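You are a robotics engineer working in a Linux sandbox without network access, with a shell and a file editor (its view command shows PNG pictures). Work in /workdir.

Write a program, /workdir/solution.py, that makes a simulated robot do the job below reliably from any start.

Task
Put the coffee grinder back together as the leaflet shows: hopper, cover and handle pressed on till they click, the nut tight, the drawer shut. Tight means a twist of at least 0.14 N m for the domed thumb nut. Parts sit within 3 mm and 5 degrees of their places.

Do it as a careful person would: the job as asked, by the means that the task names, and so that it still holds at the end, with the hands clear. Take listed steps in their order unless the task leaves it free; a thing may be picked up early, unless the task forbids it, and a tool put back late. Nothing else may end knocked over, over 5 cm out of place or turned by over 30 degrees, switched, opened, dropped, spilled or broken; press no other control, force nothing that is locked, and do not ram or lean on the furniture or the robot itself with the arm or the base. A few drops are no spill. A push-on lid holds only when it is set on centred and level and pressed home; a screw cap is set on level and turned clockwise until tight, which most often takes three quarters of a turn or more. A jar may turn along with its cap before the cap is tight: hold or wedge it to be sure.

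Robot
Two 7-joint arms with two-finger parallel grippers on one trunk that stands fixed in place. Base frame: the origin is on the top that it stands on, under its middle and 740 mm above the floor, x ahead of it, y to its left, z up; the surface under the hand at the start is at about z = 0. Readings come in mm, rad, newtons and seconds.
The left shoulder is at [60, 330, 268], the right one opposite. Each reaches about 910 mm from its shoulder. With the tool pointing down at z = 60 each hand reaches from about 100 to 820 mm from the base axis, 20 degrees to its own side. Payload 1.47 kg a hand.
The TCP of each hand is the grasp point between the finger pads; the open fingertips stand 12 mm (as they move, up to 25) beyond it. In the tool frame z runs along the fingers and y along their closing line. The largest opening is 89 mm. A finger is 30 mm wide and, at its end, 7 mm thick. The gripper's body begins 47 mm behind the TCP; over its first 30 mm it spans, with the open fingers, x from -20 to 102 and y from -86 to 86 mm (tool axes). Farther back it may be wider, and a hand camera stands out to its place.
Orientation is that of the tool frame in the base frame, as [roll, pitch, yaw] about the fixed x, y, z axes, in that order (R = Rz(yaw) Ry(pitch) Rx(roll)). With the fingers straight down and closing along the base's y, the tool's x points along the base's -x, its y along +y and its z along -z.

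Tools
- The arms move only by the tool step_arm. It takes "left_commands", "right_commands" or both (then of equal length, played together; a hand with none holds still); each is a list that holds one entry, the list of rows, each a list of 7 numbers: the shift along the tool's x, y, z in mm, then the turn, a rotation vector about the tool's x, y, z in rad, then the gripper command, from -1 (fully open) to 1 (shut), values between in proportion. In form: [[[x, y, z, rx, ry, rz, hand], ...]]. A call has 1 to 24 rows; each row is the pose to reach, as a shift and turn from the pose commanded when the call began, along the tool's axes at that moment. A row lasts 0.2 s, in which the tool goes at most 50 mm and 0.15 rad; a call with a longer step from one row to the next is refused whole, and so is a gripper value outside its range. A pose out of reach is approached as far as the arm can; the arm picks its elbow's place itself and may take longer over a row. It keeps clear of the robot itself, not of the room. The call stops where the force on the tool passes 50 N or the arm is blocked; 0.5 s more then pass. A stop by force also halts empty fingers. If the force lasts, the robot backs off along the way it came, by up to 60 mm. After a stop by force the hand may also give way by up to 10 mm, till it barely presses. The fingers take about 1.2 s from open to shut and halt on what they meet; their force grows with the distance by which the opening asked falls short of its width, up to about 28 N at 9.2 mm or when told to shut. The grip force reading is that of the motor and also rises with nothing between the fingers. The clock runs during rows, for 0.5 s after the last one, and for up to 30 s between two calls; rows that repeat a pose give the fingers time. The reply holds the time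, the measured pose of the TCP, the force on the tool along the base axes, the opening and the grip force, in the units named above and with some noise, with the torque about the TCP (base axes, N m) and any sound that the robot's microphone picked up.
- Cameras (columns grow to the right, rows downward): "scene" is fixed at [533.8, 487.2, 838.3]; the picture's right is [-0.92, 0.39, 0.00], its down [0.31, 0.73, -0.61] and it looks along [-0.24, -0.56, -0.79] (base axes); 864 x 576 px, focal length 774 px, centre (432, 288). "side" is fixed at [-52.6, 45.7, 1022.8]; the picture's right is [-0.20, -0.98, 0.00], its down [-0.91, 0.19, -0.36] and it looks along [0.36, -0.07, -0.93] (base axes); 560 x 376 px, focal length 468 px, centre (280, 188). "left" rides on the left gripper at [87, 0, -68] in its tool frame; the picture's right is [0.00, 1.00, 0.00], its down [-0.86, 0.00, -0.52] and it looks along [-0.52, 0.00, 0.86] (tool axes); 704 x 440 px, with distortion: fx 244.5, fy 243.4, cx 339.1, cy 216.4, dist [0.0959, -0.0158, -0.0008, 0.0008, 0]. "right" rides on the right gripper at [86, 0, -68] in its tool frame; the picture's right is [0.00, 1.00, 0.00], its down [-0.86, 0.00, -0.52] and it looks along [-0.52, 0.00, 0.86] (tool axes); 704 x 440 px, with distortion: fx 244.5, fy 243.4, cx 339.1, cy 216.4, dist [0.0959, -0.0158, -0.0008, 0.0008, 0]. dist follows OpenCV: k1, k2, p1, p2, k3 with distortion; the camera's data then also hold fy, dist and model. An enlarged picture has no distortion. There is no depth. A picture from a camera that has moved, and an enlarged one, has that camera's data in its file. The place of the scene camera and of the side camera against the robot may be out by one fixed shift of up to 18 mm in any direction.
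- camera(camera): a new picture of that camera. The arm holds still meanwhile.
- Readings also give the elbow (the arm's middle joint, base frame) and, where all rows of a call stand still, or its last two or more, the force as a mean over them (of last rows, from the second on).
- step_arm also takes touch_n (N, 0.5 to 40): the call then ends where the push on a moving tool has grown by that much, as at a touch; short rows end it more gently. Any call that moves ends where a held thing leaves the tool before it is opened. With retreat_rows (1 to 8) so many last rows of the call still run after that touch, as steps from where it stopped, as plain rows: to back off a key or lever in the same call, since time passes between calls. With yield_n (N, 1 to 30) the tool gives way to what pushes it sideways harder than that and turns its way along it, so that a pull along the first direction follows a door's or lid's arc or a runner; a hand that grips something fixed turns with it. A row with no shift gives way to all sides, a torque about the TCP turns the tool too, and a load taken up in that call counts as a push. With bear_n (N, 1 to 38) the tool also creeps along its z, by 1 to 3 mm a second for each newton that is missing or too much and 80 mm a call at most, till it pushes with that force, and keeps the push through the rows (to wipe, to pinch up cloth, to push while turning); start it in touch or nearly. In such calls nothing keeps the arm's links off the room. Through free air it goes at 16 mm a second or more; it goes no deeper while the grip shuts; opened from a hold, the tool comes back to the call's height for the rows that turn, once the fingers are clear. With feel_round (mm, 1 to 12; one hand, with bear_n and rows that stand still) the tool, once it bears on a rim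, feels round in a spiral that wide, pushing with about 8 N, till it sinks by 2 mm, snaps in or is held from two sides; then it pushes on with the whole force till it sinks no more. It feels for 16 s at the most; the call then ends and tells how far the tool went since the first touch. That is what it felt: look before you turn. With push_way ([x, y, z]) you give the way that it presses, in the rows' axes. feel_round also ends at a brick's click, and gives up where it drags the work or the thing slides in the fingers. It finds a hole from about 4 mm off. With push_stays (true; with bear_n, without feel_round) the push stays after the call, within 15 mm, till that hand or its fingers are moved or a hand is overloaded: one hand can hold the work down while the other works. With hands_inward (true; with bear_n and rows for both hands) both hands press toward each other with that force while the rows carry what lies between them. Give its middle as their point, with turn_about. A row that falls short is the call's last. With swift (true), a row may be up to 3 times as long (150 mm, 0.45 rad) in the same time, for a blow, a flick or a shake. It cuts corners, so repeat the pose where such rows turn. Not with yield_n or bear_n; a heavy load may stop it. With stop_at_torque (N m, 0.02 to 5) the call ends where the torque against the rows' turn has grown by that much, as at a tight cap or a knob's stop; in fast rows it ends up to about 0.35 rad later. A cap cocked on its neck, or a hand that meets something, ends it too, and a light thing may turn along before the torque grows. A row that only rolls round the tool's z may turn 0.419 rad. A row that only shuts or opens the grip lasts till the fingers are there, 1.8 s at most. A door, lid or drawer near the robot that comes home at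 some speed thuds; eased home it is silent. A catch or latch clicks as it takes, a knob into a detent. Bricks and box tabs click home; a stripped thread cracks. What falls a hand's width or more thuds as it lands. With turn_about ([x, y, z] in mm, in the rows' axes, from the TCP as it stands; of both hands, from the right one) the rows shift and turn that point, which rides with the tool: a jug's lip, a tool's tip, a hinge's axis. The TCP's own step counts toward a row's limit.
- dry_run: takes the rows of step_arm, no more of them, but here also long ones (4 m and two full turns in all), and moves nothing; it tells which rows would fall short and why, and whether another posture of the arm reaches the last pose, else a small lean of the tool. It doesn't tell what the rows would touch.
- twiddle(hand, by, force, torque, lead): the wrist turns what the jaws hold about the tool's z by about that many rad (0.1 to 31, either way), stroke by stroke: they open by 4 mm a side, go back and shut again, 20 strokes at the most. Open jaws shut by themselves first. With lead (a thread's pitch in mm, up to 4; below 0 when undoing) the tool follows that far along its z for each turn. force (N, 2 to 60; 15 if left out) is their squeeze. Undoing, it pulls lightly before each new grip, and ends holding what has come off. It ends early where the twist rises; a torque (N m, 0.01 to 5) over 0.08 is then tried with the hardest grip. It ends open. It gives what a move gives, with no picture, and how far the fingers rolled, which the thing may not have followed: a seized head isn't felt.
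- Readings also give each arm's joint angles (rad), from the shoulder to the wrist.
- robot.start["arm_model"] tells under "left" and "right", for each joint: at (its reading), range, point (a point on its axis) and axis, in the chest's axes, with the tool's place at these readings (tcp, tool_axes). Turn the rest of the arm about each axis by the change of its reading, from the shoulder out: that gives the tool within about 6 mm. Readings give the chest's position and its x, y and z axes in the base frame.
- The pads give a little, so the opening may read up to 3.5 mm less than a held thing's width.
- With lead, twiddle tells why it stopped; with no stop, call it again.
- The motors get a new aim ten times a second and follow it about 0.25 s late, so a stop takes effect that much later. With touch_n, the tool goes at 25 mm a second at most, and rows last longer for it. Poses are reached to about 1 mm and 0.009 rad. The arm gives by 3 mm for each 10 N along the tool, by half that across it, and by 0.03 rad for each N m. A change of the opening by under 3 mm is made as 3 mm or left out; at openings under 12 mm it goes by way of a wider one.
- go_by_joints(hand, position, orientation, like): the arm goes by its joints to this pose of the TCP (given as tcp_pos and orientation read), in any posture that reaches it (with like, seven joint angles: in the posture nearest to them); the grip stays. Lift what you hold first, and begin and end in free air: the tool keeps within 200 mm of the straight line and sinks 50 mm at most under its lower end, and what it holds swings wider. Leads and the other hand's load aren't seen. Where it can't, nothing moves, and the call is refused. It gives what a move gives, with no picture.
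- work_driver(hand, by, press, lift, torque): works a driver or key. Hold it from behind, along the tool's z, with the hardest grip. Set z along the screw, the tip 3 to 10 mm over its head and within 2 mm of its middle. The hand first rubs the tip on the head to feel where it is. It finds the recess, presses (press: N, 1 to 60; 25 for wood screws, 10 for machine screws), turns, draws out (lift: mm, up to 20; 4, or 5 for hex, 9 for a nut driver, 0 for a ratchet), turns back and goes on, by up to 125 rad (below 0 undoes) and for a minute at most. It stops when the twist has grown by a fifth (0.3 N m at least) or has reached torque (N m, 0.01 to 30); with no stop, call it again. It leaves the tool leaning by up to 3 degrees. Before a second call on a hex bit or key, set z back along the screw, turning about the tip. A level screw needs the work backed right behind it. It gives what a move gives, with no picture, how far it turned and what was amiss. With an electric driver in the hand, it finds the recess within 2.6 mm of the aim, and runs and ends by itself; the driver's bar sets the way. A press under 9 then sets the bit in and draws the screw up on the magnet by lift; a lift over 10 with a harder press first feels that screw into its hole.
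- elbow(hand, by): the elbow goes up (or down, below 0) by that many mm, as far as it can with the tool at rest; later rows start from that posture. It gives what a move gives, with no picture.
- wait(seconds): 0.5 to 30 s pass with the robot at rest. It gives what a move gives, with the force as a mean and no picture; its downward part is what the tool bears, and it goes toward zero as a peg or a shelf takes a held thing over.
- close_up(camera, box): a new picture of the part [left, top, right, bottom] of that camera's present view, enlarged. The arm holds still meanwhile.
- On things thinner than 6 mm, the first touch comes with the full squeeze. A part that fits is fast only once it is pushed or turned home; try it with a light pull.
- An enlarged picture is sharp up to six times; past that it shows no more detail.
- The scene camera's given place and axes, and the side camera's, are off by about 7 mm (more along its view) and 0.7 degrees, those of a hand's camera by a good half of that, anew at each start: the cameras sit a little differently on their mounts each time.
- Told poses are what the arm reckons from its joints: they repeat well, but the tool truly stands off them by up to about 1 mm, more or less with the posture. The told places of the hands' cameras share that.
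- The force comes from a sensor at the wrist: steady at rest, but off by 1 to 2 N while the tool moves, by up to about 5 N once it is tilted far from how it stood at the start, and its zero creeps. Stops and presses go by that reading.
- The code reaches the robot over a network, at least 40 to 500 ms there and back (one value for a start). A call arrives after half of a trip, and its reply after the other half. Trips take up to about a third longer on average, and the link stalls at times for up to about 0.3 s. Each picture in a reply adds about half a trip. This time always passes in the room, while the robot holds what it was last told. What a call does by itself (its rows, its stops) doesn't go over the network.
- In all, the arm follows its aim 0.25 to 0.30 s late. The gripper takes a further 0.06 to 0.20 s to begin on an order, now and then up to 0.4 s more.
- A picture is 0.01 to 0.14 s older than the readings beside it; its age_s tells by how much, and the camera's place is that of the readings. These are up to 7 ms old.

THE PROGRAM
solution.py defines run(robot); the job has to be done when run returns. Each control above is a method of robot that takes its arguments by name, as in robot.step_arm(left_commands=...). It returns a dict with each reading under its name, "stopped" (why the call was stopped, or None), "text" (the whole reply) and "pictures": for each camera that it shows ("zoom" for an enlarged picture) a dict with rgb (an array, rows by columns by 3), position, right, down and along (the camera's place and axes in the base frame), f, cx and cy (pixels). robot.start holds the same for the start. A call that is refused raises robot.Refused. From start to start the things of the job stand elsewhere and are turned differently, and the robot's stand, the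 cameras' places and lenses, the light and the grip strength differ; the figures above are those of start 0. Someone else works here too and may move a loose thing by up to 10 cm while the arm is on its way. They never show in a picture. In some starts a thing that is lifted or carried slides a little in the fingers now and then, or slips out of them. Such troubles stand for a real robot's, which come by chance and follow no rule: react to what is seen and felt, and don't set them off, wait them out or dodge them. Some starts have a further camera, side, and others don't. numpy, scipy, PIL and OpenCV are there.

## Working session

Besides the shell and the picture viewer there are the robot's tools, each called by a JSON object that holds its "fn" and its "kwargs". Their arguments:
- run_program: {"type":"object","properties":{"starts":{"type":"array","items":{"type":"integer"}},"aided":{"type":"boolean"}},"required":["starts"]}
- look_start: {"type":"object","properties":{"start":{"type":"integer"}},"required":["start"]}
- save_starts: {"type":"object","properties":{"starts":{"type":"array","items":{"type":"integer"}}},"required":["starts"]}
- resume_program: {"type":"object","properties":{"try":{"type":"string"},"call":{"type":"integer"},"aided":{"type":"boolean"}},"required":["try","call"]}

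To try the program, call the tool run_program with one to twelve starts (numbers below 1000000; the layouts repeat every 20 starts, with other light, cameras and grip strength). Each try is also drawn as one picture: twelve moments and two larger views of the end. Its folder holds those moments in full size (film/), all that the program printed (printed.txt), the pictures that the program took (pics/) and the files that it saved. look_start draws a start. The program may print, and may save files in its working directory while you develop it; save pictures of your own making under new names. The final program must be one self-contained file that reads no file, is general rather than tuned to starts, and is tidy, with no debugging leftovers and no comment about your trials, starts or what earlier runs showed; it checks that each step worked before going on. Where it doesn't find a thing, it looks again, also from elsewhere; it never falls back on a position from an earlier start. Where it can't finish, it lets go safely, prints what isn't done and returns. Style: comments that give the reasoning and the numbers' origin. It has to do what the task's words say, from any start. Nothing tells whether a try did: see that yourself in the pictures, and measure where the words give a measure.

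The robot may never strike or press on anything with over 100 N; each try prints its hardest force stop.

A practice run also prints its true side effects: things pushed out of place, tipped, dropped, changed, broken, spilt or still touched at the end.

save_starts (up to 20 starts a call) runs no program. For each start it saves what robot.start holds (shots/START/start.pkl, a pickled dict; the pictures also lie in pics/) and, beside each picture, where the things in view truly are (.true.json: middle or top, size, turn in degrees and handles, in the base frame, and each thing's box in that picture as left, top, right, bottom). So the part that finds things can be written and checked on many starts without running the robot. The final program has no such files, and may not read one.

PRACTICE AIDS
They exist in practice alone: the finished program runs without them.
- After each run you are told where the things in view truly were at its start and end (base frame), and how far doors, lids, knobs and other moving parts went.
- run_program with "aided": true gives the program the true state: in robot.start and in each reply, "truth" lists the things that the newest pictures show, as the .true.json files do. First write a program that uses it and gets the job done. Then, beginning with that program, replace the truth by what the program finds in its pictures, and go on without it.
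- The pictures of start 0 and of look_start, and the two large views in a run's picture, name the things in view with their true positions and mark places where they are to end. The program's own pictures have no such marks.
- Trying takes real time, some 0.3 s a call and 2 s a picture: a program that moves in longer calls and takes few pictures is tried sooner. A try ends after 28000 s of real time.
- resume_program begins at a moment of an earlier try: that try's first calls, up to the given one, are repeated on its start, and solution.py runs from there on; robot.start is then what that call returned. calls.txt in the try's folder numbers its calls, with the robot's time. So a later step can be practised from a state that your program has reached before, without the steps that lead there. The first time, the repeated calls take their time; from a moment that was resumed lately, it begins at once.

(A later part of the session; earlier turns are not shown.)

```bash
cd /workdir; cat > solution.py <<'E'
import numpy as np
from PIL import Image


def run(robot):
    r = robot.go_by_joints(hand="left", position=[330, 200, 330], orientation=[3.142, 0.0, 3.142])
    print(r["text"])
    for box in ([220, 0, 500, 290], [225,40,385,170], [350,0,490,130], [240,150,380,290], [340,90,500,240]):
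        r = robot.close_up(camera="scene", box=box)
        print(r["text"])
        print({k: v for k, v in r["pictures"]["zoom"].items() if k != "rgb"}, r["pictures"]["zoom"]["rgb"].shape)
    r = robot.step_arm(left_commands=[[[0, 0, 0, 0, -0.1 * i, 0, -1] for i in range(1, 3)]])
    print(r["text"], list(r["pictures"]), list(r))
    r = robot.camera(camera="left")
    print(r["text"], list(r))
    print(r.get("truth"))
E
```

```text
(no output)
```

{"fn": "run_program", "kwargs": {"starts": [4], "aided": true}}

```text
start 4: the program ran to its end; ended at 4 s after 8 calls; force stops 0; side effects: none; picture: runs/002_start4/film.png
truly, at the start (base frame, mm): grounds drawer middle [231.0, -147.0, 29.0], turned -122.0 degrees; burr ring middle [248.0, 41.0, 26.0], turned -17.0 degrees; burr spindle middle [475.0, -280.0, 86.0], turned -90.0 degrees; knurled collar middle [475.0, -350.0, 20.0], turned -90.0 degrees; fibre washer middle [415.0, -350.0, 20.0], turned -90.0 degrees; grinder crank middle [453.0, -438.0, 12.0], turned -170.0 degrees; bean hopper middle [518.0, 97.0, 27.0], turned 125.0 degrees; hopper cover middle [343.0, 15.0, 29.0], turned -90.0 degrees; domed thumb nut middle [378.0, -244.0, 20.0], turned -83.0 degrees; crank handle middle [413.0, 92.0, 17.0], turned 12.0 degrees; grinder housing middle [420.0, -155.0, 58.0], turned -90.0 degrees; blue hand towel middle [208.0, -587.0, 585.0], its own corners [[335.0, -586.0, 433.0], [98.0, -579.0, 444.0], [73.0, -589.0, 456.0], [343.0, -595.0, 461.0]], 6% lying open; coffee grinder work board middle [365.0, -155.0, 21.0], turned -90.0 degrees; coffee grinder leaflet middle [630.0, -320.0, 133.0], turned -90.0 degrees
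truly, at the end (base frame, mm): grounds drawer middle [231.0, -147.0, 29.0], turned -122.0 degrees; burr ring middle [248.0, 41.0, 26.0], turned -17.0 degrees; burr spindle middle [475.0, -280.0, 86.0], turned -90.0 degrees; knurled collar middle [475.0, -350.0, 20.0], turned -90.0 degrees; fibre washer middle [415.0, -350.0, 20.0], turned -90.0 degrees; grinder crank middle [453.0, -438.0, 12.0], turned -170.0 degrees; bean hopper middle [518.0, 97.0, 27.0], turned 125.0 degrees; hopper cover middle [343.0, 15.0, 29.0], turned -90.0 degrees; domed thumb nut middle [378.0, -244.0, 20.0], turned -83.0 degrees; crank handle middle [413.0, 92.0, 17.0], turned 12.0 degrees; little blue t-shirt middle [486.0, 333.0, 35.0], its own corners (two of the hem, then the upper outer ends) [[411.0, 335.0, 2.0], [477.0, 340.0, 1.0], [539.0, 242.0, 1.0], [428.0, 415.0, 1.0]], the middle of its top edge [576.0, 310.0, 2.0], 21% lying open; grinder housing middle [420.0, -155.0, 58.0], turned -90.0 degrees; blue hand towel middle [208.0, -587.0, 585.0], its own corners [[335.0, -586.0, 433.0], [98.0, -579.0, 444.0], [73.0, -589.0, 456.0], [343.0, -596.0, 461.0]], 6% lying open; coffee grinder work board middle [365.0, -155.0, 21.0], turned -90.0 degrees; coffee grinder leaflet middle [630.0, -320.0, 133.0], turned -90.0 degrees
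es']
[{'name': 'grounds drawer', 'centre': [231.0, -147.0, 29.0], 'size': [80.0, 117.0, 38.0], 'yaw': -122.0, 'tilt': 0, 'foot_top_z': [10.0, 48.0]}, {'name': 'burr ring', 'centre': [248.0, 41.0, 26.0], 'size': [52.0, 52.0, 32.0], 'yaw': -17.0, 'tilt': 0, 'foot_top_z': [10.0, 42.0]}, {'name': 'burr spindle', 'centre': [475.0, -280.0, 86.0], 'size': [28.0, 28.0, 152.0], 'yaw': -90.0, 'tilt': 0, 'foot_top_z': [10.0, 162.0]}, {'name': 'knurled collar', 'centre': [475.0, -350.0, 20.0], 'size': [30.0, 30.0, 8.0], 'yaw': -90.0, 'tilt': 0, 'foot_top_z': [16.0, 25.0]}, {'name': 'fibre washer', 'centre': [415.0, -350.0, 20.0], 'size': [22.0, 22.0, 4.0], 'yaw': -90.0, 'tilt': 0, 'foot_top_z': [18.0, 22.0]}, {'name': 'grinder crank', 'centre': [453.0, -438.0, 12.0], 'size': [94.0, 20.0, 24.0], 'yaw': -170.0, 'tilt': 0, 'foot_top_z': [0.0, 24.0]}, {'name': 'bean hopper', 'centre': [518.0, 97.0, 27.0], 'size': [92.0, 92.0, 43.0], 'yaw': 125.0, 'tilt': 10, 'foot_top_z': [-5.0, 59.0]}, {'name': 'hopper cover', 'centre': [343.0, 15.0, 29.0], 'size': [92.0, 92.0, 37.0], 'yaw': -90.0, 'tilt': 0, 'foot_top_z': [10.0, 47.0]}, {'name': 'domed thumb nut', 'centre': [378.0, -244.0, 20.0], 'size': [22.0, 22.0, 19.0], 'yaw': -83.0, 'tilt': 0, 'foot_top_z': [10.0, 29.0]}, {'name': 'crank handle', 'centre': [413.0, 92.0, 17.0], 'size': [29.0, 29.0, 34.0], 'yaw': 12.0, 'tilt': 0, 'foot_top_z': [0.0, 34.0]}, {'name': 'little blue t-shirt', 'centre': [486.0, 333.0, 35.0], 'corners': [[388.0, 411.0, 6.0], [471.0, 232.0, 5.0], [603.0, 317.0, 2.0], [482.0, 433.0, 3.0]], 'top_z': 118.0, 'own_corners': [[411.0, 335.0, 2.0], [477.0, 340.0, 1.0], [539.0, 242.0, 1.0], [428.0, 415.0, 1.0]], 'lies_open': 0.21, 'neck': [576.0, 310.0, 2.0]}, {'name': 'grinder housing', 'centre': [420.0, -155.0, 58.0], 'size': [124.0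, 124.0, 95.0], 'yaw': -90.0, 'tilt': 0, 'foot_top_z': [10.0, 105.0]}, {'name': 'blue hand towel', 'centre': [208.0, -587.0, 585.0], 'corners': [[70.0, -580.0, 710.0], [68.0, -599.0, 706.0], [345.0, -595.0, 581.0], [343.0, -580.0, 694.0]], 'top_z': 721.0, 'own_corners': [[335.0, -586.0, 433.0], [98.0, -579.0, 444.0], [73.0, -589.0, 456.0], [343.0, -596.0, 461.0]], 'lies_open': 0.06}, {'name': 'coffee grinder work board', 'centre': [365.0, -155.0, 21.0], 'size': [470.0, 300.0, 41.0], 'yaw': -90.0, 'tilt': 0, 'foot_top_z': [0.0, 41.0]}, {'name': 'coffee grinder leaflet', 'centre': [630.0, -320.0, 133.0], 'size': [420.0, 193.0, 265.0], 'yaw': -90.0, 'tilt': 0, 'foot_top_z': [0.0, 265.0]}]
```

```bash
cd /workdir; ls -R runs/002_start4 | head -60; cat runs/002_start4/calls.txt; head -c 4500 runs/002_start4/printed.txt
```

```text
runs/002_start4:
calls.txt
film
film.png
pics
printed.txt
solution.py

runs/002_start4/film:
00_0s.png
01_0s.png
02_0s.png
03_0s.png
04_0s.png
05_0s.png
06_4s.png
07_4s.png
08_4s.png
09_4s.png
10_4s.png
11_4s.png

runs/002_start4/pics:
000_left.json
000_left.png
000_right.json
000_right.png
000_scene.json
000_scene.png
000_side.json
000_side.png
002_zoom.json
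002_zoom.png
003_zoom.json
003_zoom.png
004_zoom.json
004_zoom.png
005_zoom.json
005_zoom.png
006_zoom.json
006_zoom.png
008_left.json
008_left.png
1 1.8 s go_by_joints
2 1.9 s close_up
3 2.2 s close_up
4 2.4 s close_up
5 2.6 s close_up
6 2.9 s close_up
7 4.0 s step_arm
8 4.2 s camera
time: 1.8
left_tcp_pos: [329.6, 200.4, 329.3]
left_orientation: [3.14, 0.0, -3.141]
left_ft_force: [0.1, -0.5, 0.3]
left_torque: [0.07, 0.01, 0.01]
left_finger_gap: 88.9
left_grip_force: 0.1
left_joint angles: [0.85, -0.648, -0.283, 2.293, -0.171, 1.478, -2.503]
left_elbow: [-18.8, 442.0, 532.0]
right_tcp_pos: [336.5, -317.3, 371.0]
right_orientation: [-3.14, 0.0, -3.14]
right_ft_force: [0.1, 0.0, 0.2]
right_torque: [0.0, 0.01, -0.01]
right_finger_gap: 88.9
right_grip_force: 0.1
right_joint angles: [0.878, -0.808, -0.485, 2.189, -0.347, 1.693, -2.658]
right_elbow: [-35.9, -484.0, 504.0]
chest position: [0.0, 0.0, 268.0]
chest axes: [[1.0, 0.0001, 0.0], [-0.0001, 1.0, 0.0], [0.0, 0.0, 1.0]]
1.99 times; it has an f, cx and cy of its own
{'position': array([-100.2,  256.1,  860.3]), 'right': array([-0.7015, -0.7127,  0.    ]), 'down': array([-0.5475,  0.539 , -0.6401]), 'along': array([ 0.4562, -0.449 , -0.7683]), 'f': 1571.6, 'cx': 575.0, 'cy': 572.0, 'age_s': 0.116} (576, 864, 3)
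4.43 times; it has an f, cx and cy of its own
{'position': array([-100.2,  256.1,  860.3]), 'right': array([-0.7015, -0.7127,  0.    ]), 'down': array([-0.5475,  0.539 , -0.6401]), 'along': array([ 0.4562, -0.449 , -0.7683]), 'f': 3506.0, 'cx': 994.7, 'cy': 1098.8, 'age_s': 0.129} (576, 864, 3)
4.43 times; it has an f, cx and cy of its own
{'position': array([-100.2,  256.1,  860.3]), 'right': array([-0.7015, -0.7127,  0.    ]), 'down': array([-0.5475,  0.539 , -0.6401]), 'along': array([ 0.4562, -0.449 , -0.7683]), 'f': 3506.0, 'cx': 485.2, 'cy': 1276.1, 'age_s': 0.126} (576, 864, 3)
4.11 times; it has an f, cx and cy of its own
{'position': array([-100.2,  256.1,  860.3]), 'right': array([-0.7015, -0.7127,  0.    ]), 'down': array([-0.5475,  0.539 , -0.6401]), 'along': array([ 0.4562, -0.449 , -0.7683]), 'f': 3255.5, 'cx': 933.9, 'cy': 567.8, 'age_s': 0.103} (576, 864, 3)
3.84 times; it has an f, cx and cy of its own
{'position': array([-100.2,  256.1,  860.3]), 'right': array([-0.7015, -0.7127,  0.    ]), 'down': array([-0.5475,  0.539 , -0.6401]), 'along': array([ 0.4562, -0.449 , -0.7683]), 'f': 3038.5, 'cx': 478.1, 'cy': 760.3, 'age_s': 0.113} (576, 864, 3)
time: 4.0
left_tcp_pos: [329.9, 199.8, 329.6]
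left_orientation: [-3.14, 0.196, -3.14]
left_ft_force: [0.1, -0.6, 0.4]
left_torque: [0.09, 0.04, 0.02]
left_finger_gap: 88.9
left_grip_force: 0.1
left_joint angles: [0.819, -0.789, -0.199, 2.429, -0.267, 1.34, -2.431]
left_elbow: [-50.0, 461.9, 511.1]
right_tcp_pos: [336.5, -317.5, 371.0]
right_orientation: [-3.14, 0.0, -3.14]
right_ft_force: [-0.1, 0.1, 0.3]
right_torque: [-0.01, -0.01, 0.0]
right_finger_gap: 88.9
right_grip_force: 0.1
right_joint angles: [0.878, -0.808, -0.485, 2.189, -0.347, 1.693, -2.658]
right_elbow: [-35.9, -484.0, 504.0]
left joints allow a turn about the tool's z of: [1.745, -6.283]
chest position: [0.0, 0.0, 268.0]
chest axes: [[1.0, 0.0, 0.0], [0.0, 1.0, 0.0], [0.0, 0.0, 1.0]] [] ['stopped', 'text', 'time', 'left_tcp_pos', 'left_orientation', 'left_ft_force', 'left_torque', 'left_finger_gap', 'left_grip_force', 'left_joint angles', 'left_elbow', 'right_tcp_pos', 'right_orientation', 'right_ft_force', 'right_torque', 'right_finger_gap', 'right_grip_force', 'right_joint angles', 'right_elbow', "left joints allow a turn about the tool's z of", 'chest position', 'chest axes', 'truth', 'pictures']
taken ['stopped', 'text', 'taken', 'truth', 'pictures']
[{'name': 'grounds drawer', 'centre': [231.0, -147.0, 29.0], 'size': [80.0, 117.0, 38.0], 'yaw': -122.0, 'tilt': 0, 'foot_top_z': [10.0, 48.0]}, {'name': 'burr ring', 'centre': [248.0, 41.0, 26.0], 'size': [52.0, 52.0, 32.0], 'yaw': -17.0, 'tilt': 0, 'foot_top_z': [10.0, 42.0]}, {'name': 'burr spindle', 'centre': [475.0, -280.0, 86.0], 'size': [28.0, 28.0, 152.0], 'yaw': -90.0, 'tilt': 0, 'foot_top_z': [10.0, 162.0]}, {'name': 'knurled collar', 'centre': [475.0, -350.0, 20.0], 'size': [30.0, 30.0, 8.0], 'yaw': -90.0, 'tilt': 0, 'foot_top_z': [16.0, 25.0]}, {'name': 'fibre washer', 'centre': [415.0, -350.0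, 20.0], 'size': [22.0, 22.0, 4.0], 'yaw': -90.0, 'tilt': 0, 'foot_top_z': [18.0, 22.0]}, {'name': 'grinder crank', 'centre': [453.0, -438.0, 12.0], 'size': [94.0, 20.0, 24.0], 'yaw': -170.0, 'tilt': 0, 'foot_top_z': [0.0, 24.0]}, {'name': 'bean hopper', 'centre': [518.0, 97.0, 27.0], 'size': [92.0, 92.0, 43.0], 'yaw': 125.0, 'tilt': 10, 'foot_top_z': [-5.0, 59.0]}, {'name': 'hopper cover', 'centre': [343.0, 15.0, 29.0], 'size': [92.0, 92.0, 37.0], 'yaw': -90.0, 'tilt
```

View /workdir/runs/002_start4/pics/002_zoom.png

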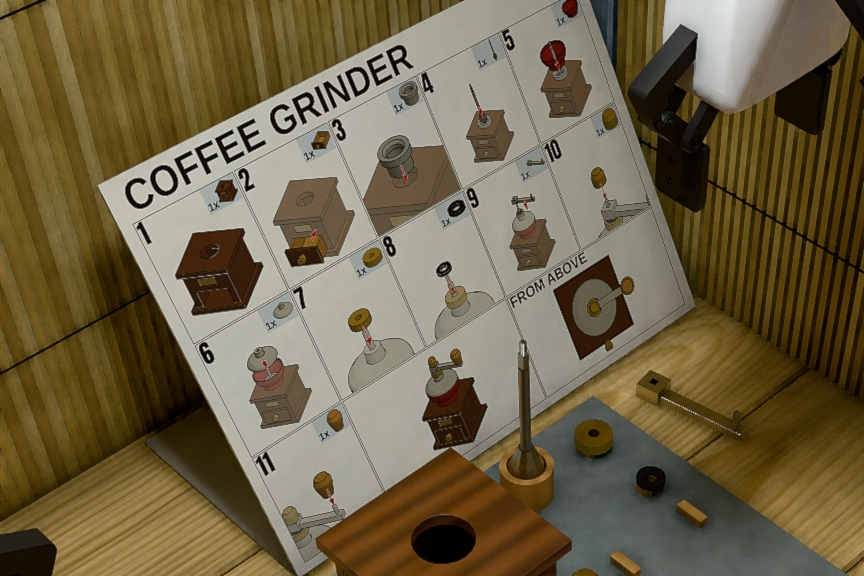

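View /workdir/runs/002_start4/film.png

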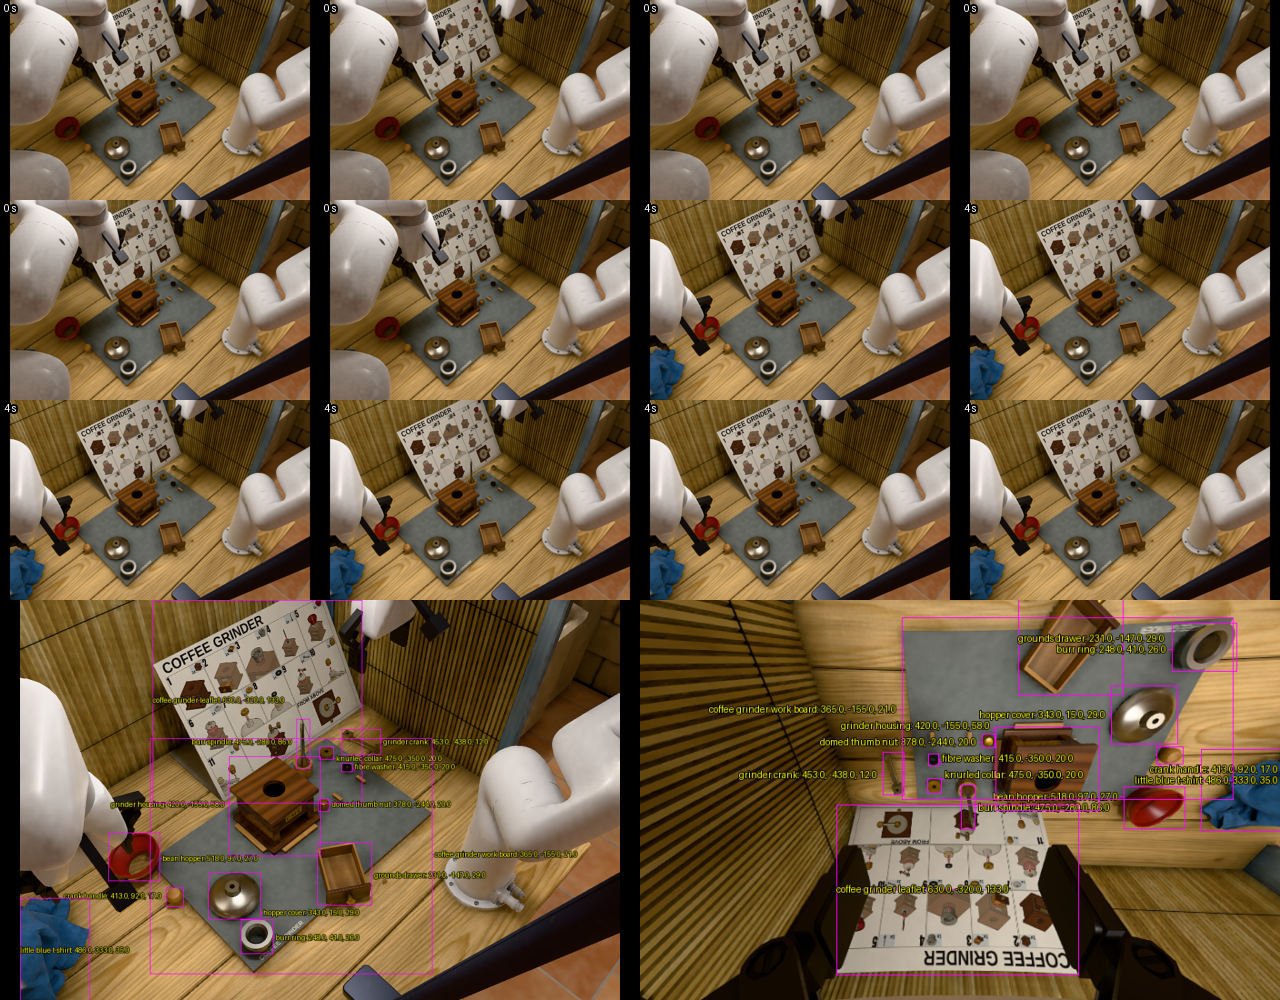

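```bash
cd /workdir; mkdir -p dev; cat > dev/base.py <<'E'
import math, json, pickle
import numpy as np, cv2
from scipy.spatial.transform import Rotation as Rot

def rpy(o): return Rot.from_euler('xyz', o).as_matrix()
def Rz(a): return Rot.from_rotvec([0,0,a]).as_matrix()
def Ry(a): return Rot.from_rotvec([0,a,0]).as_matrix()
def Rx(a): return Rot.from_rotvec([a,0,0]).as_matrix()
DOWN = np.diag([-1.,1.,-1.])
def down(yaw=0.): return Rz(yaw)@DOWN
def project(pic,P):
    P=np.asarray(P,float); d=P-pic['position']
    x=d@pic['right']; y=d@pic['down']; z=d@pic['along']
    x=x/z;y=y/z
    if 'dist' in pic:
        k1,k2,p1,p2,k3=pic['dist']; r2=x*x+y*y; g=1+k1*r2+k2*r2*r2
        x,y=x*g+2*p1*x*y+p2*(r2+2*x*x), y*g+p1*(r2+2*y*y)+2*p2*x*y
    return np.stack([x*pic['f']+pic['cx'],y*pic.get('fy',pic['f'])+pic['cy']],-1)

class Arm:
    def __init__(s,robot,hand):
        s.robot=robot; s.hand=hand; s.grip=-1.; s.last=robot.start; s.sync(robot.start)
        s.grip=1-2*robot.start[hand+'_finger_gap']/89 if robot.start[hand+'_finger_gap']<87 else -1.
    def sync(s,r):
        s.last=r; s.p=np.array(r[s.hand+'_tcp_pos'],float); s.R=rpy(r[s.hand+'_orientation'])
    def read(s,r):
        s.last=r
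        s.mp=np.array(r[s.hand+'_tcp_pos'],float); s.mR=rpy(r[s.hand+'_orientation']); s.F=np.array(r[s.hand+'_ft_force']); s.gap=r[s.hand+'_finger_gap']
    def move(s,p=None,R=None,grip=None,step=40,ang=0.14,hold=0,**kw):
        p=s.p if p is None else np.array(p,float); R=s.R if R is None else R
        g=s.grip if grip is None else grip
        rv=Rot.from_matrix(s.R.T@R).as_rotvec()
        n=max(1,int(math.ceil(max(np.linalg.norm(p-s.p)/step,np.linalg.norm(rv)/ang))))
        poses=[(s.p+(p-s.p)*i/n, s.R@Rot.from_rotvec(rv*i/n).as_matrix()) for i in range(1,n+1)]+[(p,R)]*hold
        while poses:
            ch,poses=poses[:24],poses[24:]
            rows=[[*(s.R.T@(q-s.p)),*Rot.from_matrix(s.R.T@Q).as_rotvec(),g] for q,Q in ch]
            rows=[[float(v) for v in r] for r in rows]
            r=s.robot.step_arm(**{s.hand+'_commands':[rows]},**kw)
            s.grip=g; s.read(r)
            if r['stopped']:
                s.sync(r); print('STOP',r['stopped']); break
            s.p,s.R=ch[-1]
        if np.linalg.norm(s.mp-s.p)>3: print('short',s.mp,s.p)
        return r
    def joints(s,p,R,**kw):
        r=s.robot.go_by_joints(hand=s.hand,position=[float(v) for v in p],orientation=[float(v) for v in Rot.from_matrix(R).as_euler('xyz')],**kw)
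        s.read(r); s.p=np.array(p,float); s.R=R; return r
    def pic(s): return s.robot.camera(camera=s.hand)['pictures'][s.hand]
    def campose(s,cam,R): return np.array(cam)-R@np.array([87,0,-68.])
    def zoom(s,P,half,pic):
        u=project(pic,P); d=np.linalg.norm(np.array(P)-pic['position']); h=max(half/d*245,20)
        box=[max(0,u[0]-h*1.6),max(0,u[1]-h),min(704,u[0]+h*1.6),min(440,u[1]+h)]
        return s.robot.close_up(camera=s.hand,box=[int(b) for b in box])['pictures']['zoom']
E
cat > dev/e1.py <<'E'
def run(robot):
    L=Arm(robot,'left'); Rr=Arm(robot,'right')
    T={t['name']:t for t in robot.start['truth']}
    # leaflet
    R=down(0)@Ry(0.45)
    print(R[:,2])
    L.move([400,-20,330],R)
    Rr.move([230,-380,380])
    L.move([470,-200,270],R)
    p=L.pic()
    c=np.array(T['coffee grinder leaflet']['centre'])
    for dy in (130,0,-130):
        for dz in (60,-20,-90):
            L.zoom(c+[dz*0.7,dy,dz],55,p)
E
cat > dev/mk.sh <<'E'
#!/bin/bash
cd /workdir; cat "$@" > solution.py
E
chmod +x dev/mk.sh; dev/mk.sh dev/base.py dev/e1.py
```

```text
(no output)
```

{"fn": "run_program", "kwargs": {"starts": [0], "aided": true}}

```text
start 0: the program crashed; ended at 5 s after 5 calls; force stops 1, the hardest at 57 N; side effects: none; picture: runs/003_start0/film.png
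truly, at the start (base frame, mm): grounds drawer middle [342.0, -329.0, 19.0], turned 88.0 degrees; burr ring middle [486.0, 87.0, 26.0], turned -170.0 degrees; burr spindle middle [475.0, -180.0, 86.0], turned -90.0 degrees; knurled collar middle [475.0, -250.0, 20.0], turned -90.0 degrees; fibre washer middle [415.0, -250.0, 20.0], turned -90.0 degrees; grinder crank middle [430.0, -324.0, 18.0], turned -95.0 degrees; bean hopper middle [217.0, -45.0, 32.0], turned 67.0 degrees; hopper cover middle [318.0, 223.0, 20.0], turned -85.0 degrees; domed thumb nut middle [402.0, -197.0, 20.0], turned -85.0 degrees; crank handle middle [507.0, 165.0, 27.0], turned -77.0 degrees; grinder housing middle [420.0, -55.0, 58.0], turned -90.0 degrees; coffee grinder work board middle [365.0, -55.0, 21.0], turned -90.0 degrees; coffee grinder leaflet middle [636.0, -199.0, 133.0], turned -89.0 degrees
truly, at the end (base frame, mm): grounds drawer middle [342.0, -329.0, 19.0], turned 88.0 degrees; burr ring middle [486.0, 87.0, 26.0], turned -170.0 degrees; burr spindle middle [475.0, -180.0, 86.0], turned -90.0 degrees; knurled collar middle [475.0, -250.0, 20.0], turned -90.0 degrees; fibre washer middle [415.0, -250.0, 20.0], turned -90.0 degrees; grinder crank middle [430.0, -324.0, 18.0], turned -95.0 degrees; bean hopper middle [217.0, -45.0, 32.0], turned 67.0 degrees; hopper cover middle [318.0, 223.0, 20.0], turned -85.0 degrees; domed thumb nut middle [402.0, -197.0, 20.0], turned -85.0 degrees; crank handle middle [507.0, 165.0, 27.0], turned -77.0 degrees; grinder housing middle [420.0, -55.0, 58.0], turned -90.0 degrees; coffee grinder leaflet middle [636.0, -199.0, 133.0], turned -89.0 degrees; coffee grinder work board middle [365.0, -55.0, 21.0], turned -90.0 degrees
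[-0.43496553  0.         -0.9004471 ]
STOP stopped in row 3 (right hand): the force on the tool passed its limit at 57 N (the readings are from after the stop); the commanded pose is now the measured one
short [ 437.8 -119.9  297.6] [ 470. -200.  270.]
Traceback (most recent call last):
  File "solution.py", line 68, in run
    L.zoom(c+[dz*0.7,dy,dz],55,p)
    ~~~~~~^^^^^^^^^^^^^^^^^^^^^^^
  File "solution.py", line 54, in zoom
    return s.robot.close_up(camera=s.hand,box=[int(b) for b in box])['pictures']['zoom']
           ~~~~~~~~~~~~~~~~^^^^^^^^^^^^^^^^^^^^^^^^^^^^^^^^^^^^^^^^^
Refused: 490 is not a number from 0 to 440
```

```bash
cd /workdir; python3 - <<'E'
import re
s=open('dev/base.py').read()
s=s.replace("""        box=[max(0,u[0]-h*1.6),max(0,u[1]-h),min(704,u[0]+h*1.6),min(440,u[1]+h)]""","""        u=np.clip(u,[h*1.6,h],[704-h*1.6,440-h]); box=[max(0,u[0]-h*1.6),max(0,u[1]-h),min(704,u[0]+h*1.6),min(440,u[1]+h)]""")
open('dev/base.py','w').write(s)
E
cat > dev/e1.py <<'E'
def run(robot):
    L=Arm(robot,'left'); Rr=Arm(robot,'right')
    T={t['name']:t for t in robot.start['truth']}
    L.move([300,250,330])
    R=down(0)@Ry(-0.2)
    Rr.move([400,-220,300],R)
    Rr.move([490,-220,260],R)
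    p=Rr.pic()
    c=np.array(T['coffee grinder leaflet']['centre'])
    for dy in (130,0,-130):
        for dz in (55,-15,-90):
            Rr.zoom(c+[dz*0.7,dy,dz],55,p)
E
dev/mk.sh dev/base.py dev/e1.py; python3 -c "
import pickle,cv2,numpy as np
ims=[]
for s in (9,11,12,16):
    d=pickle.load(open(f'shots/{s}/start.pkl','rb'))
    im=d['pictures']['scene']['rgb'][:,:,::-1].copy()
    cv2.putText(im,str(s),(10,30),0,1,(0,255,0),2)
    ims.append(im)
cv2.imwrite(f'v/a.png',np.vstack([np.hstack(ims[:2]),np.hstack(ims[2:])]))
for s in range(20):
    d=pickle.load(open(f'shots/{s}/start.pkl','rb'))
    print(s,d['left_joint angles'],d['left_elbow'],d['right_joint angles'],d['right_elbow'],d['right_orientation'],d['left_orientation'])
"
```

```text
0 [0.777, 0.051, 0.047, 1.515, -0.002, 1.576, -2.318] [106.1, 281.2, 558.2] [-0.925, -0.899, 0.44, 2.203, 0.347, 1.777, 2.574] [-42.1, -157.0, 487.9] [3.141, 0.0, -3.14] [3.142, 0.0, 3.141]
1 [0.667, 0.106, 0.22, 1.73, -0.024, 1.307, -2.25] [117.0, 270.1, 554.2] [-1.042, -0.85, 0.471, 2.253, 0.351, 1.672, 2.464] [-15.0, -154.8, 497.0] [3.141, 0.002, 3.14] [-3.141, 0.0, 3.141]
2 [0.602, -0.22, 0.061, 1.97, 0.014, 1.389, -2.484] [48.0, 334.1, 564.9] [0.733, -1.491, -0.719, 2.25, -0.888, 2.133, -3.06] [-130.8, -548.8, 331.1] [3.141, 0.0, 3.141] [-3.141, 0.0, -3.142]
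3 [0.508, 0.166, 0.213, 1.627, -0.037, 1.353, -2.416] [141.0, 272.2, 549.2] [-1.14, -1.033, 0.531, 2.279, 0.464, 1.803, 2.409] [-11.0, -111.0, 457.0] [3.14, 0.0, -3.142] [-3.141, 0.0, -3.142]
4 [0.721, 0.026, 0.099, 1.634, -0.002, 1.484, -2.321] [101.2, 287.0, 560.0] [0.878, -0.808, -0.485, 2.189, -0.347, 1.693, -2.658] [-35.9, -484.0, 504.0] [-3.14, 0.0, -3.14] [3.141, -0.002, -3.141]
5 [0.646, -0.021, 0.129, 1.595, 0.002, 1.566, -2.367] [91.9, 297.1, 562.0] [0.794, -1.44, -0.642, 2.107, -0.855, 2.232, -3.06] [-117.0, -555.1, 348.0] [-3.141, 0.002, 3.141] [-3.142, 0.002, 3.141]
6 [0.536, 0.141, 0.161, 1.566, -0.023, 1.436, -2.443] [135.0, 274.9, 551.1] [-0.913, -0.667, 0.485, 2.183, 0.293, 1.567, 2.621] [-8.9, -201.1, 527.0] [3.141, 0.0, 3.141] [-3.141, 0.0, 3.142]
7 [0.356, 0.288, 0.314, 1.4, -0.087, 1.466, -2.475] [177.1, 268.8, 535.0] [-1.147, -1.063, 0.588, 2.33, 0.518, 1.765, 2.419] [-10.0, -104.0, 448.9] [-3.142, 0.0, 3.141] [-3.14, 0.0, 3.141]
8 [0.777, -0.244, 0.072, 1.812, 0.017, 1.574, -2.295] [43.0, 342.0, 565.0] [-0.826, -0.85, 0.496, 2.239, 0.368, 1.681, 2.7] [-50.1, -173.9, 496.1] [3.141, 0.0, -3.14] [-3.141, 0.0, -3.14]
9 [0.716, 0.164, 0.206, 1.449, -0.033, 1.534, -2.22] [127.0, 257.1, 549.1] [0.941, -0.803, -1.515, 1.682, 2.335, -1.529, -0.51] [-19.9, -530.1, 474.1] [-3.135, 0.0, 3.142] [-3.141, 0.0, -3.14]
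10 [0.417, 0.096, 0.25, 1.656, -0.024, 1.393, -2.471] [126.3, 286.0, 554.9] [-0.935, -0.635, 0.67, 2.293, 0.382, 1.386, 2.698] [3.0, -198.1, 528.1] [-3.142, 0.0, -3.14] [3.14, 0.0, -3.142]
11 [0.572, -0.281, 0.237, 1.918, 0.065, 1.494, -2.342] [26.0, 337.1, 564.0] [0.613, -0.672, -0.15, 2.19, -0.094, 1.618, -2.651] [-51.0, -418.0, 529.9] [-3.14, 0.0, -3.141] [-3.142, 0.002, -3.138]
12 [0.808, -0.206, -0.117, 2.075, -0.024, 1.272, -2.442] [58.1, 341.1, 566.0] [-0.888, -0.813, 0.698, 2.22, 0.485, 1.599, 2.791] [-31.0, -165.1, 498.9] [-3.141, 0.0, -3.142] [-3.141, 0.0, 3.142]
13 [0.873, -0.065, 0.086, 1.628, 0.005, 1.578, -2.183] [78.1, 302.1, 564.1] [-0.963, -0.66, 0.625, 2.238, 0.368, 1.473, 2.658] [1.8, -192.2, 526.1] [-3.141, 0.0, 3.141] [-3.142, 0.0, 3.142]
14 [0.567, -0.182, 0.115, 2.056, 0.021, 1.267, -2.468] [54.9, 326.1, 566.0] [0.602, -0.656, -0.14, 2.189, -0.086, 1.604, -2.653] [-49.1, -414.1, 531.9] [3.141, 0.0, 3.142] [-3.142, 0.0, -3.142]
15 [0.672, -0.194, 0.014, 2.002, 0.002, 1.333, -2.456] [56.0, 331.8, 566.1] [0.787, -1.473, -0.648, 2.136, -0.869, 2.236, -3.061] [-120.0, -556.1, 337.9] [-3.141, 0.0, 3.141] [-3.141, 0.0, -3.14]
16 [0.77, 0.047, 0.054, 1.546, -0.002, 1.548, -2.316] [104.9, 282.0, 558.0] [-0.873, -0.698, 0.438, 2.299, 0.278, 1.494, 2.594] [-21.2, -199.0, 523.1] [3.142, 0.0, -3.142] [-3.142, 0.0, -3.14]
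17 [0.639, -0.192, 0.044, 1.957, 0.007, 1.375, -2.459] [54.9, 330.8, 565.9] [-1.028, -0.646, 0.759, 2.213, 0.431, 1.44, 2.705] [15.9, -187.0, 525.0] [-3.141, 0.002, 3.14] [3.141, 0.002, -3.14]
18 [0.445, 0.096, 0.218, 1.689, -0.021, 1.36, -2.475] [125.9, 286.0, 554.9] [-0.986, -0.714, 0.618, 2.171, 0.391, 1.583, 2.655] [-3.1, -180.0, 518.0] [3.14, 0.003, 3.14] [-3.141, 0.0, 3.141]
19 [0.689, -0.01, 0.096, 1.6, 0.002, 1.552, -2.356] [95.1, 294.9, 562.1] [-0.803, -0.827, 0.576, 2.292, 0.414, 1.588, 2.761] [-47.9, -176.1, 499.1] [3.142, 0.0, -3.141] [-3.141, 0.0, 3.141]
```

{"fn": "run_program", "kwargs": {"starts": [4], "aided": true}}

```text
start 4: the program ran to its end; ended at 7 s after 13 calls; force stops 0; side effects: none; picture: runs/004_start4/film.png
truly, at the start (base frame, mm): grounds drawer middle [231.0, -147.0, 29.0], turned -122.0 degrees; burr ring middle [248.0, 41.0, 26.0], turned -17.0 degrees; burr spindle middle [475.0, -280.0, 86.0], turned -90.0 degrees; knurled collar middle [475.0, -350.0, 20.0], turned -90.0 degrees; fibre washer middle [415.0, -350.0, 20.0], turned -90.0 degrees; grinder crank middle [453.0, -438.0, 12.0], turned -170.0 degrees; bean hopper middle [518.0, 97.0, 27.0], turned 125.0 degrees; hopper cover middle [343.0, 15.0, 29.0], turned -90.0 degrees; domed thumb nut middle [378.0, -244.0, 20.0], turned -83.0 degrees; crank handle middle [413.0, 92.0, 17.0], turned 12.0 degrees; grinder housing middle [420.0, -155.0, 58.0], turned -90.0 degrees; blue hand towel middle [208.0, -587.0, 585.0], its own corners [[335.0, -586.0, 433.0], [98.0, -579.0, 444.0], [73.0, -589.0, 456.0], [343.0, -595.0, 461.0]], 6% lying open; coffee grinder work board middle [365.0, -155.0, 21.0], turned -90.0 degrees; coffee grinder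 leaflet middle [630.0, -320.0, 133.0], turned -90.0 degrees
truly, at the end (base frame, mm): grounds drawer middle [231.0, -147.0, 29.0], turned -122.0 degrees; burr ring middle [248.0, 41.0, 26.0], turned -17.0 degrees; burr spindle middle [475.0, -280.0, 86.0], turned -90.0 degrees; knurled collar middle [475.0, -350.0, 20.0], turned -90.0 degrees; fibre washer middle [415.0, -350.0, 20.0], turned -90.0 degrees; grinder crank middle [453.0, -438.0, 12.0], turned -170.0 degrees; bean hopper middle [518.0, 97.0, 27.0], turned 125.0 degrees; hopper cover middle [343.0, 15.0, 29.0], turned -90.0 degrees; domed thumb nut middle [378.0, -244.0, 20.0], turned -83.0 degrees; crank handle middle [413.0, 92.0, 17.0], turned 12.0 degrees; grinder housing middle [420.0, -155.0, 58.0], turned -90.0 degrees; coffee grinder leaflet middle [630.0, -320.0, 133.0], turned -90.0 degrees; coffee grinder work board middle [365.0, -155.0, 21.0], turned -90.0 degrees; little blue t-shirt middle [486.0, 333.0, 35.0], its own corners (two of the hem, then the upper outer ends) [[411.0, 335.0, 2.0], [477.0, 340.0, 1.0], [539.0, 242.0, 1.0], [428.0, 415.0, 1.0]], the middle of its top edge [576.0, 310.0, 2.0], 21% lying open
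```

View /workdir/v/a.png

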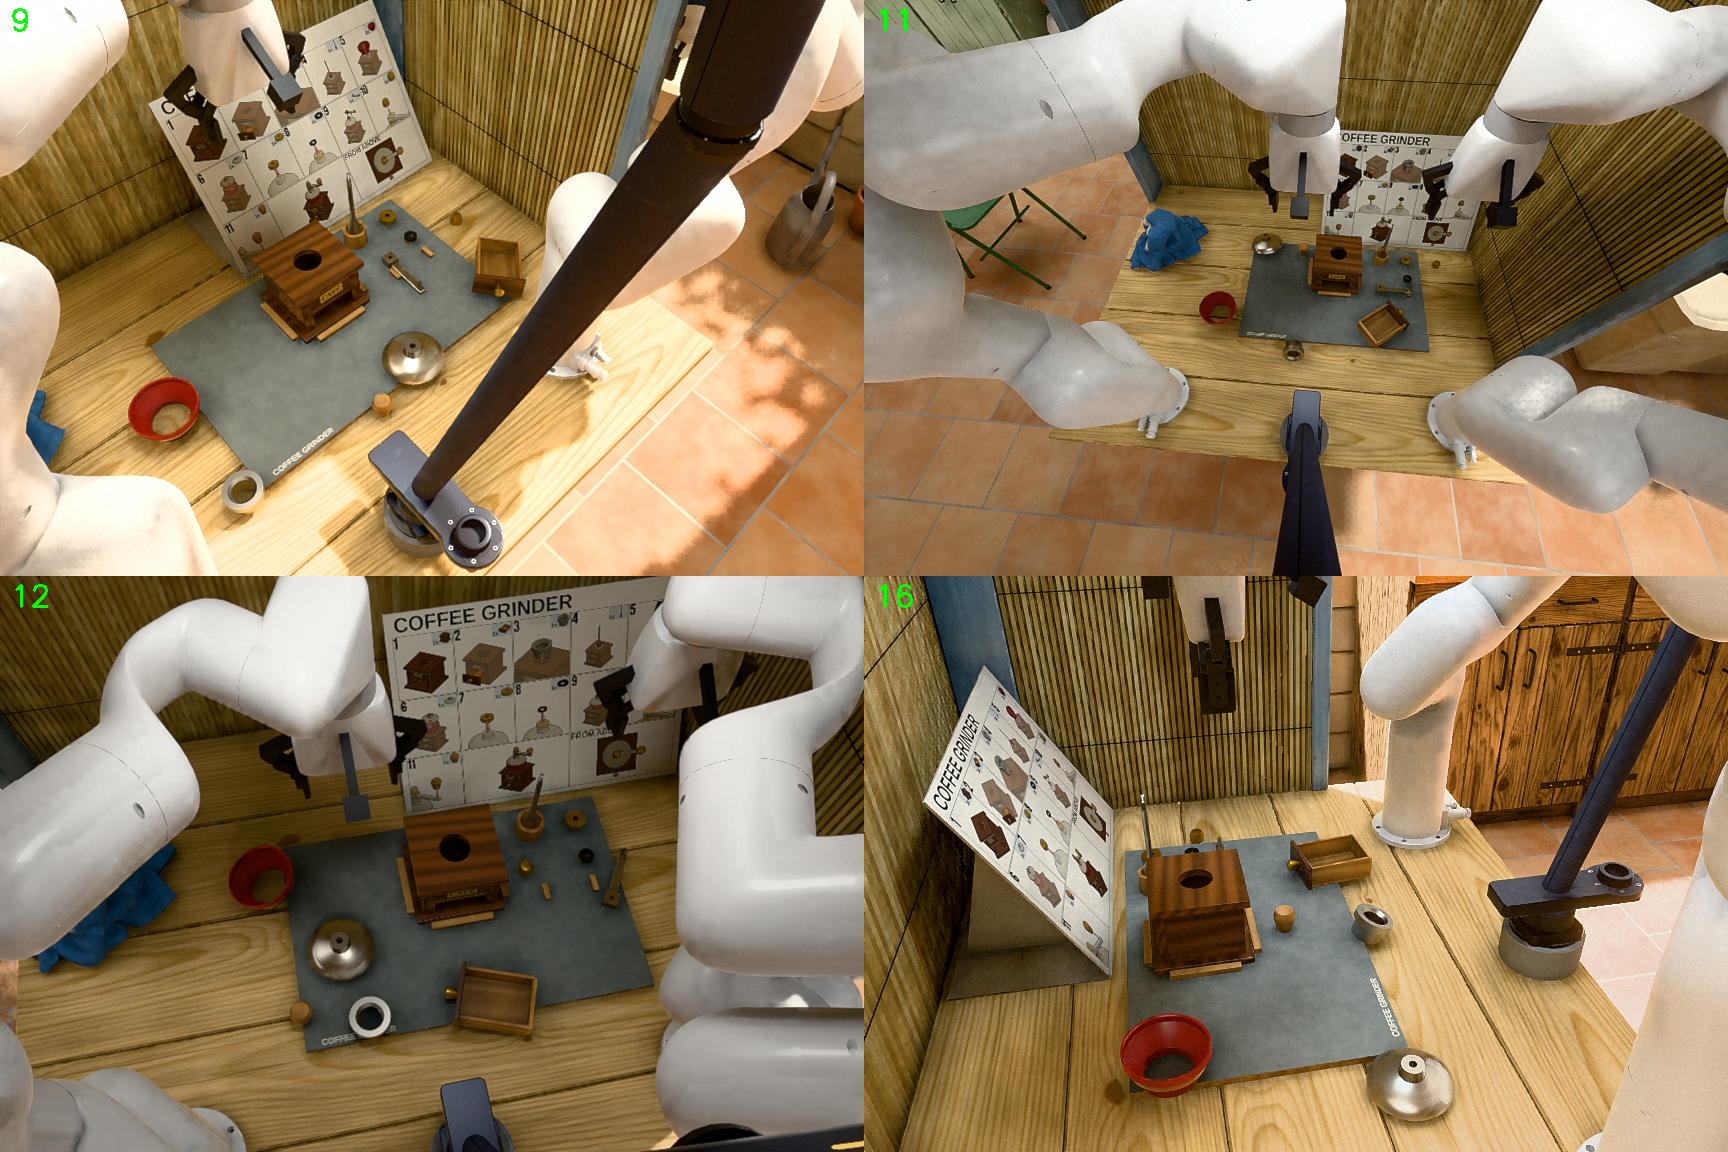

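```bash
cd /workdir; cat > dev/mont.py <<'E'
import sys,cv2,numpy as np
out=sys.argv[1]; cols=int(sys.argv[2]); w=int(sys.argv[3]); fs=sys.argv[4:]
rot=False
if fs[0]=='rot': rot=True; fs=fs[1:]
ims=[]
for f in fs:
    im=cv2.imread(f)
    if rot: im=im[::-1,::-1].copy()
    im=cv2.resize(im,(w,int(w*im.shape[0]/im.shape[1])),interpolation=cv2.INTER_AREA)
    cv2.putText(im,'/'.join(f.split('/')[-3::2]).replace('.png',''),(3,12),0,0.4,(0,255,0),1); ims.append(im)
h=max(i.shape[0] for i in ims)
ims=[np.vstack([i,np.zeros((h-i.shape[0],w,3),np.uint8)]) for i in ims]
while len(ims)%cols: ims.append(np.zeros_like(ims[0]))
cv2.imwrite(out,np.vstack([np.hstack(ims[i:i+cols]) for i in range(0,len(ims),cols)]))
E
python3 dev/mont.py v/a.png 3 600 rot runs/004_start4/pics/*zoom.png
```

```text
(no output)
```

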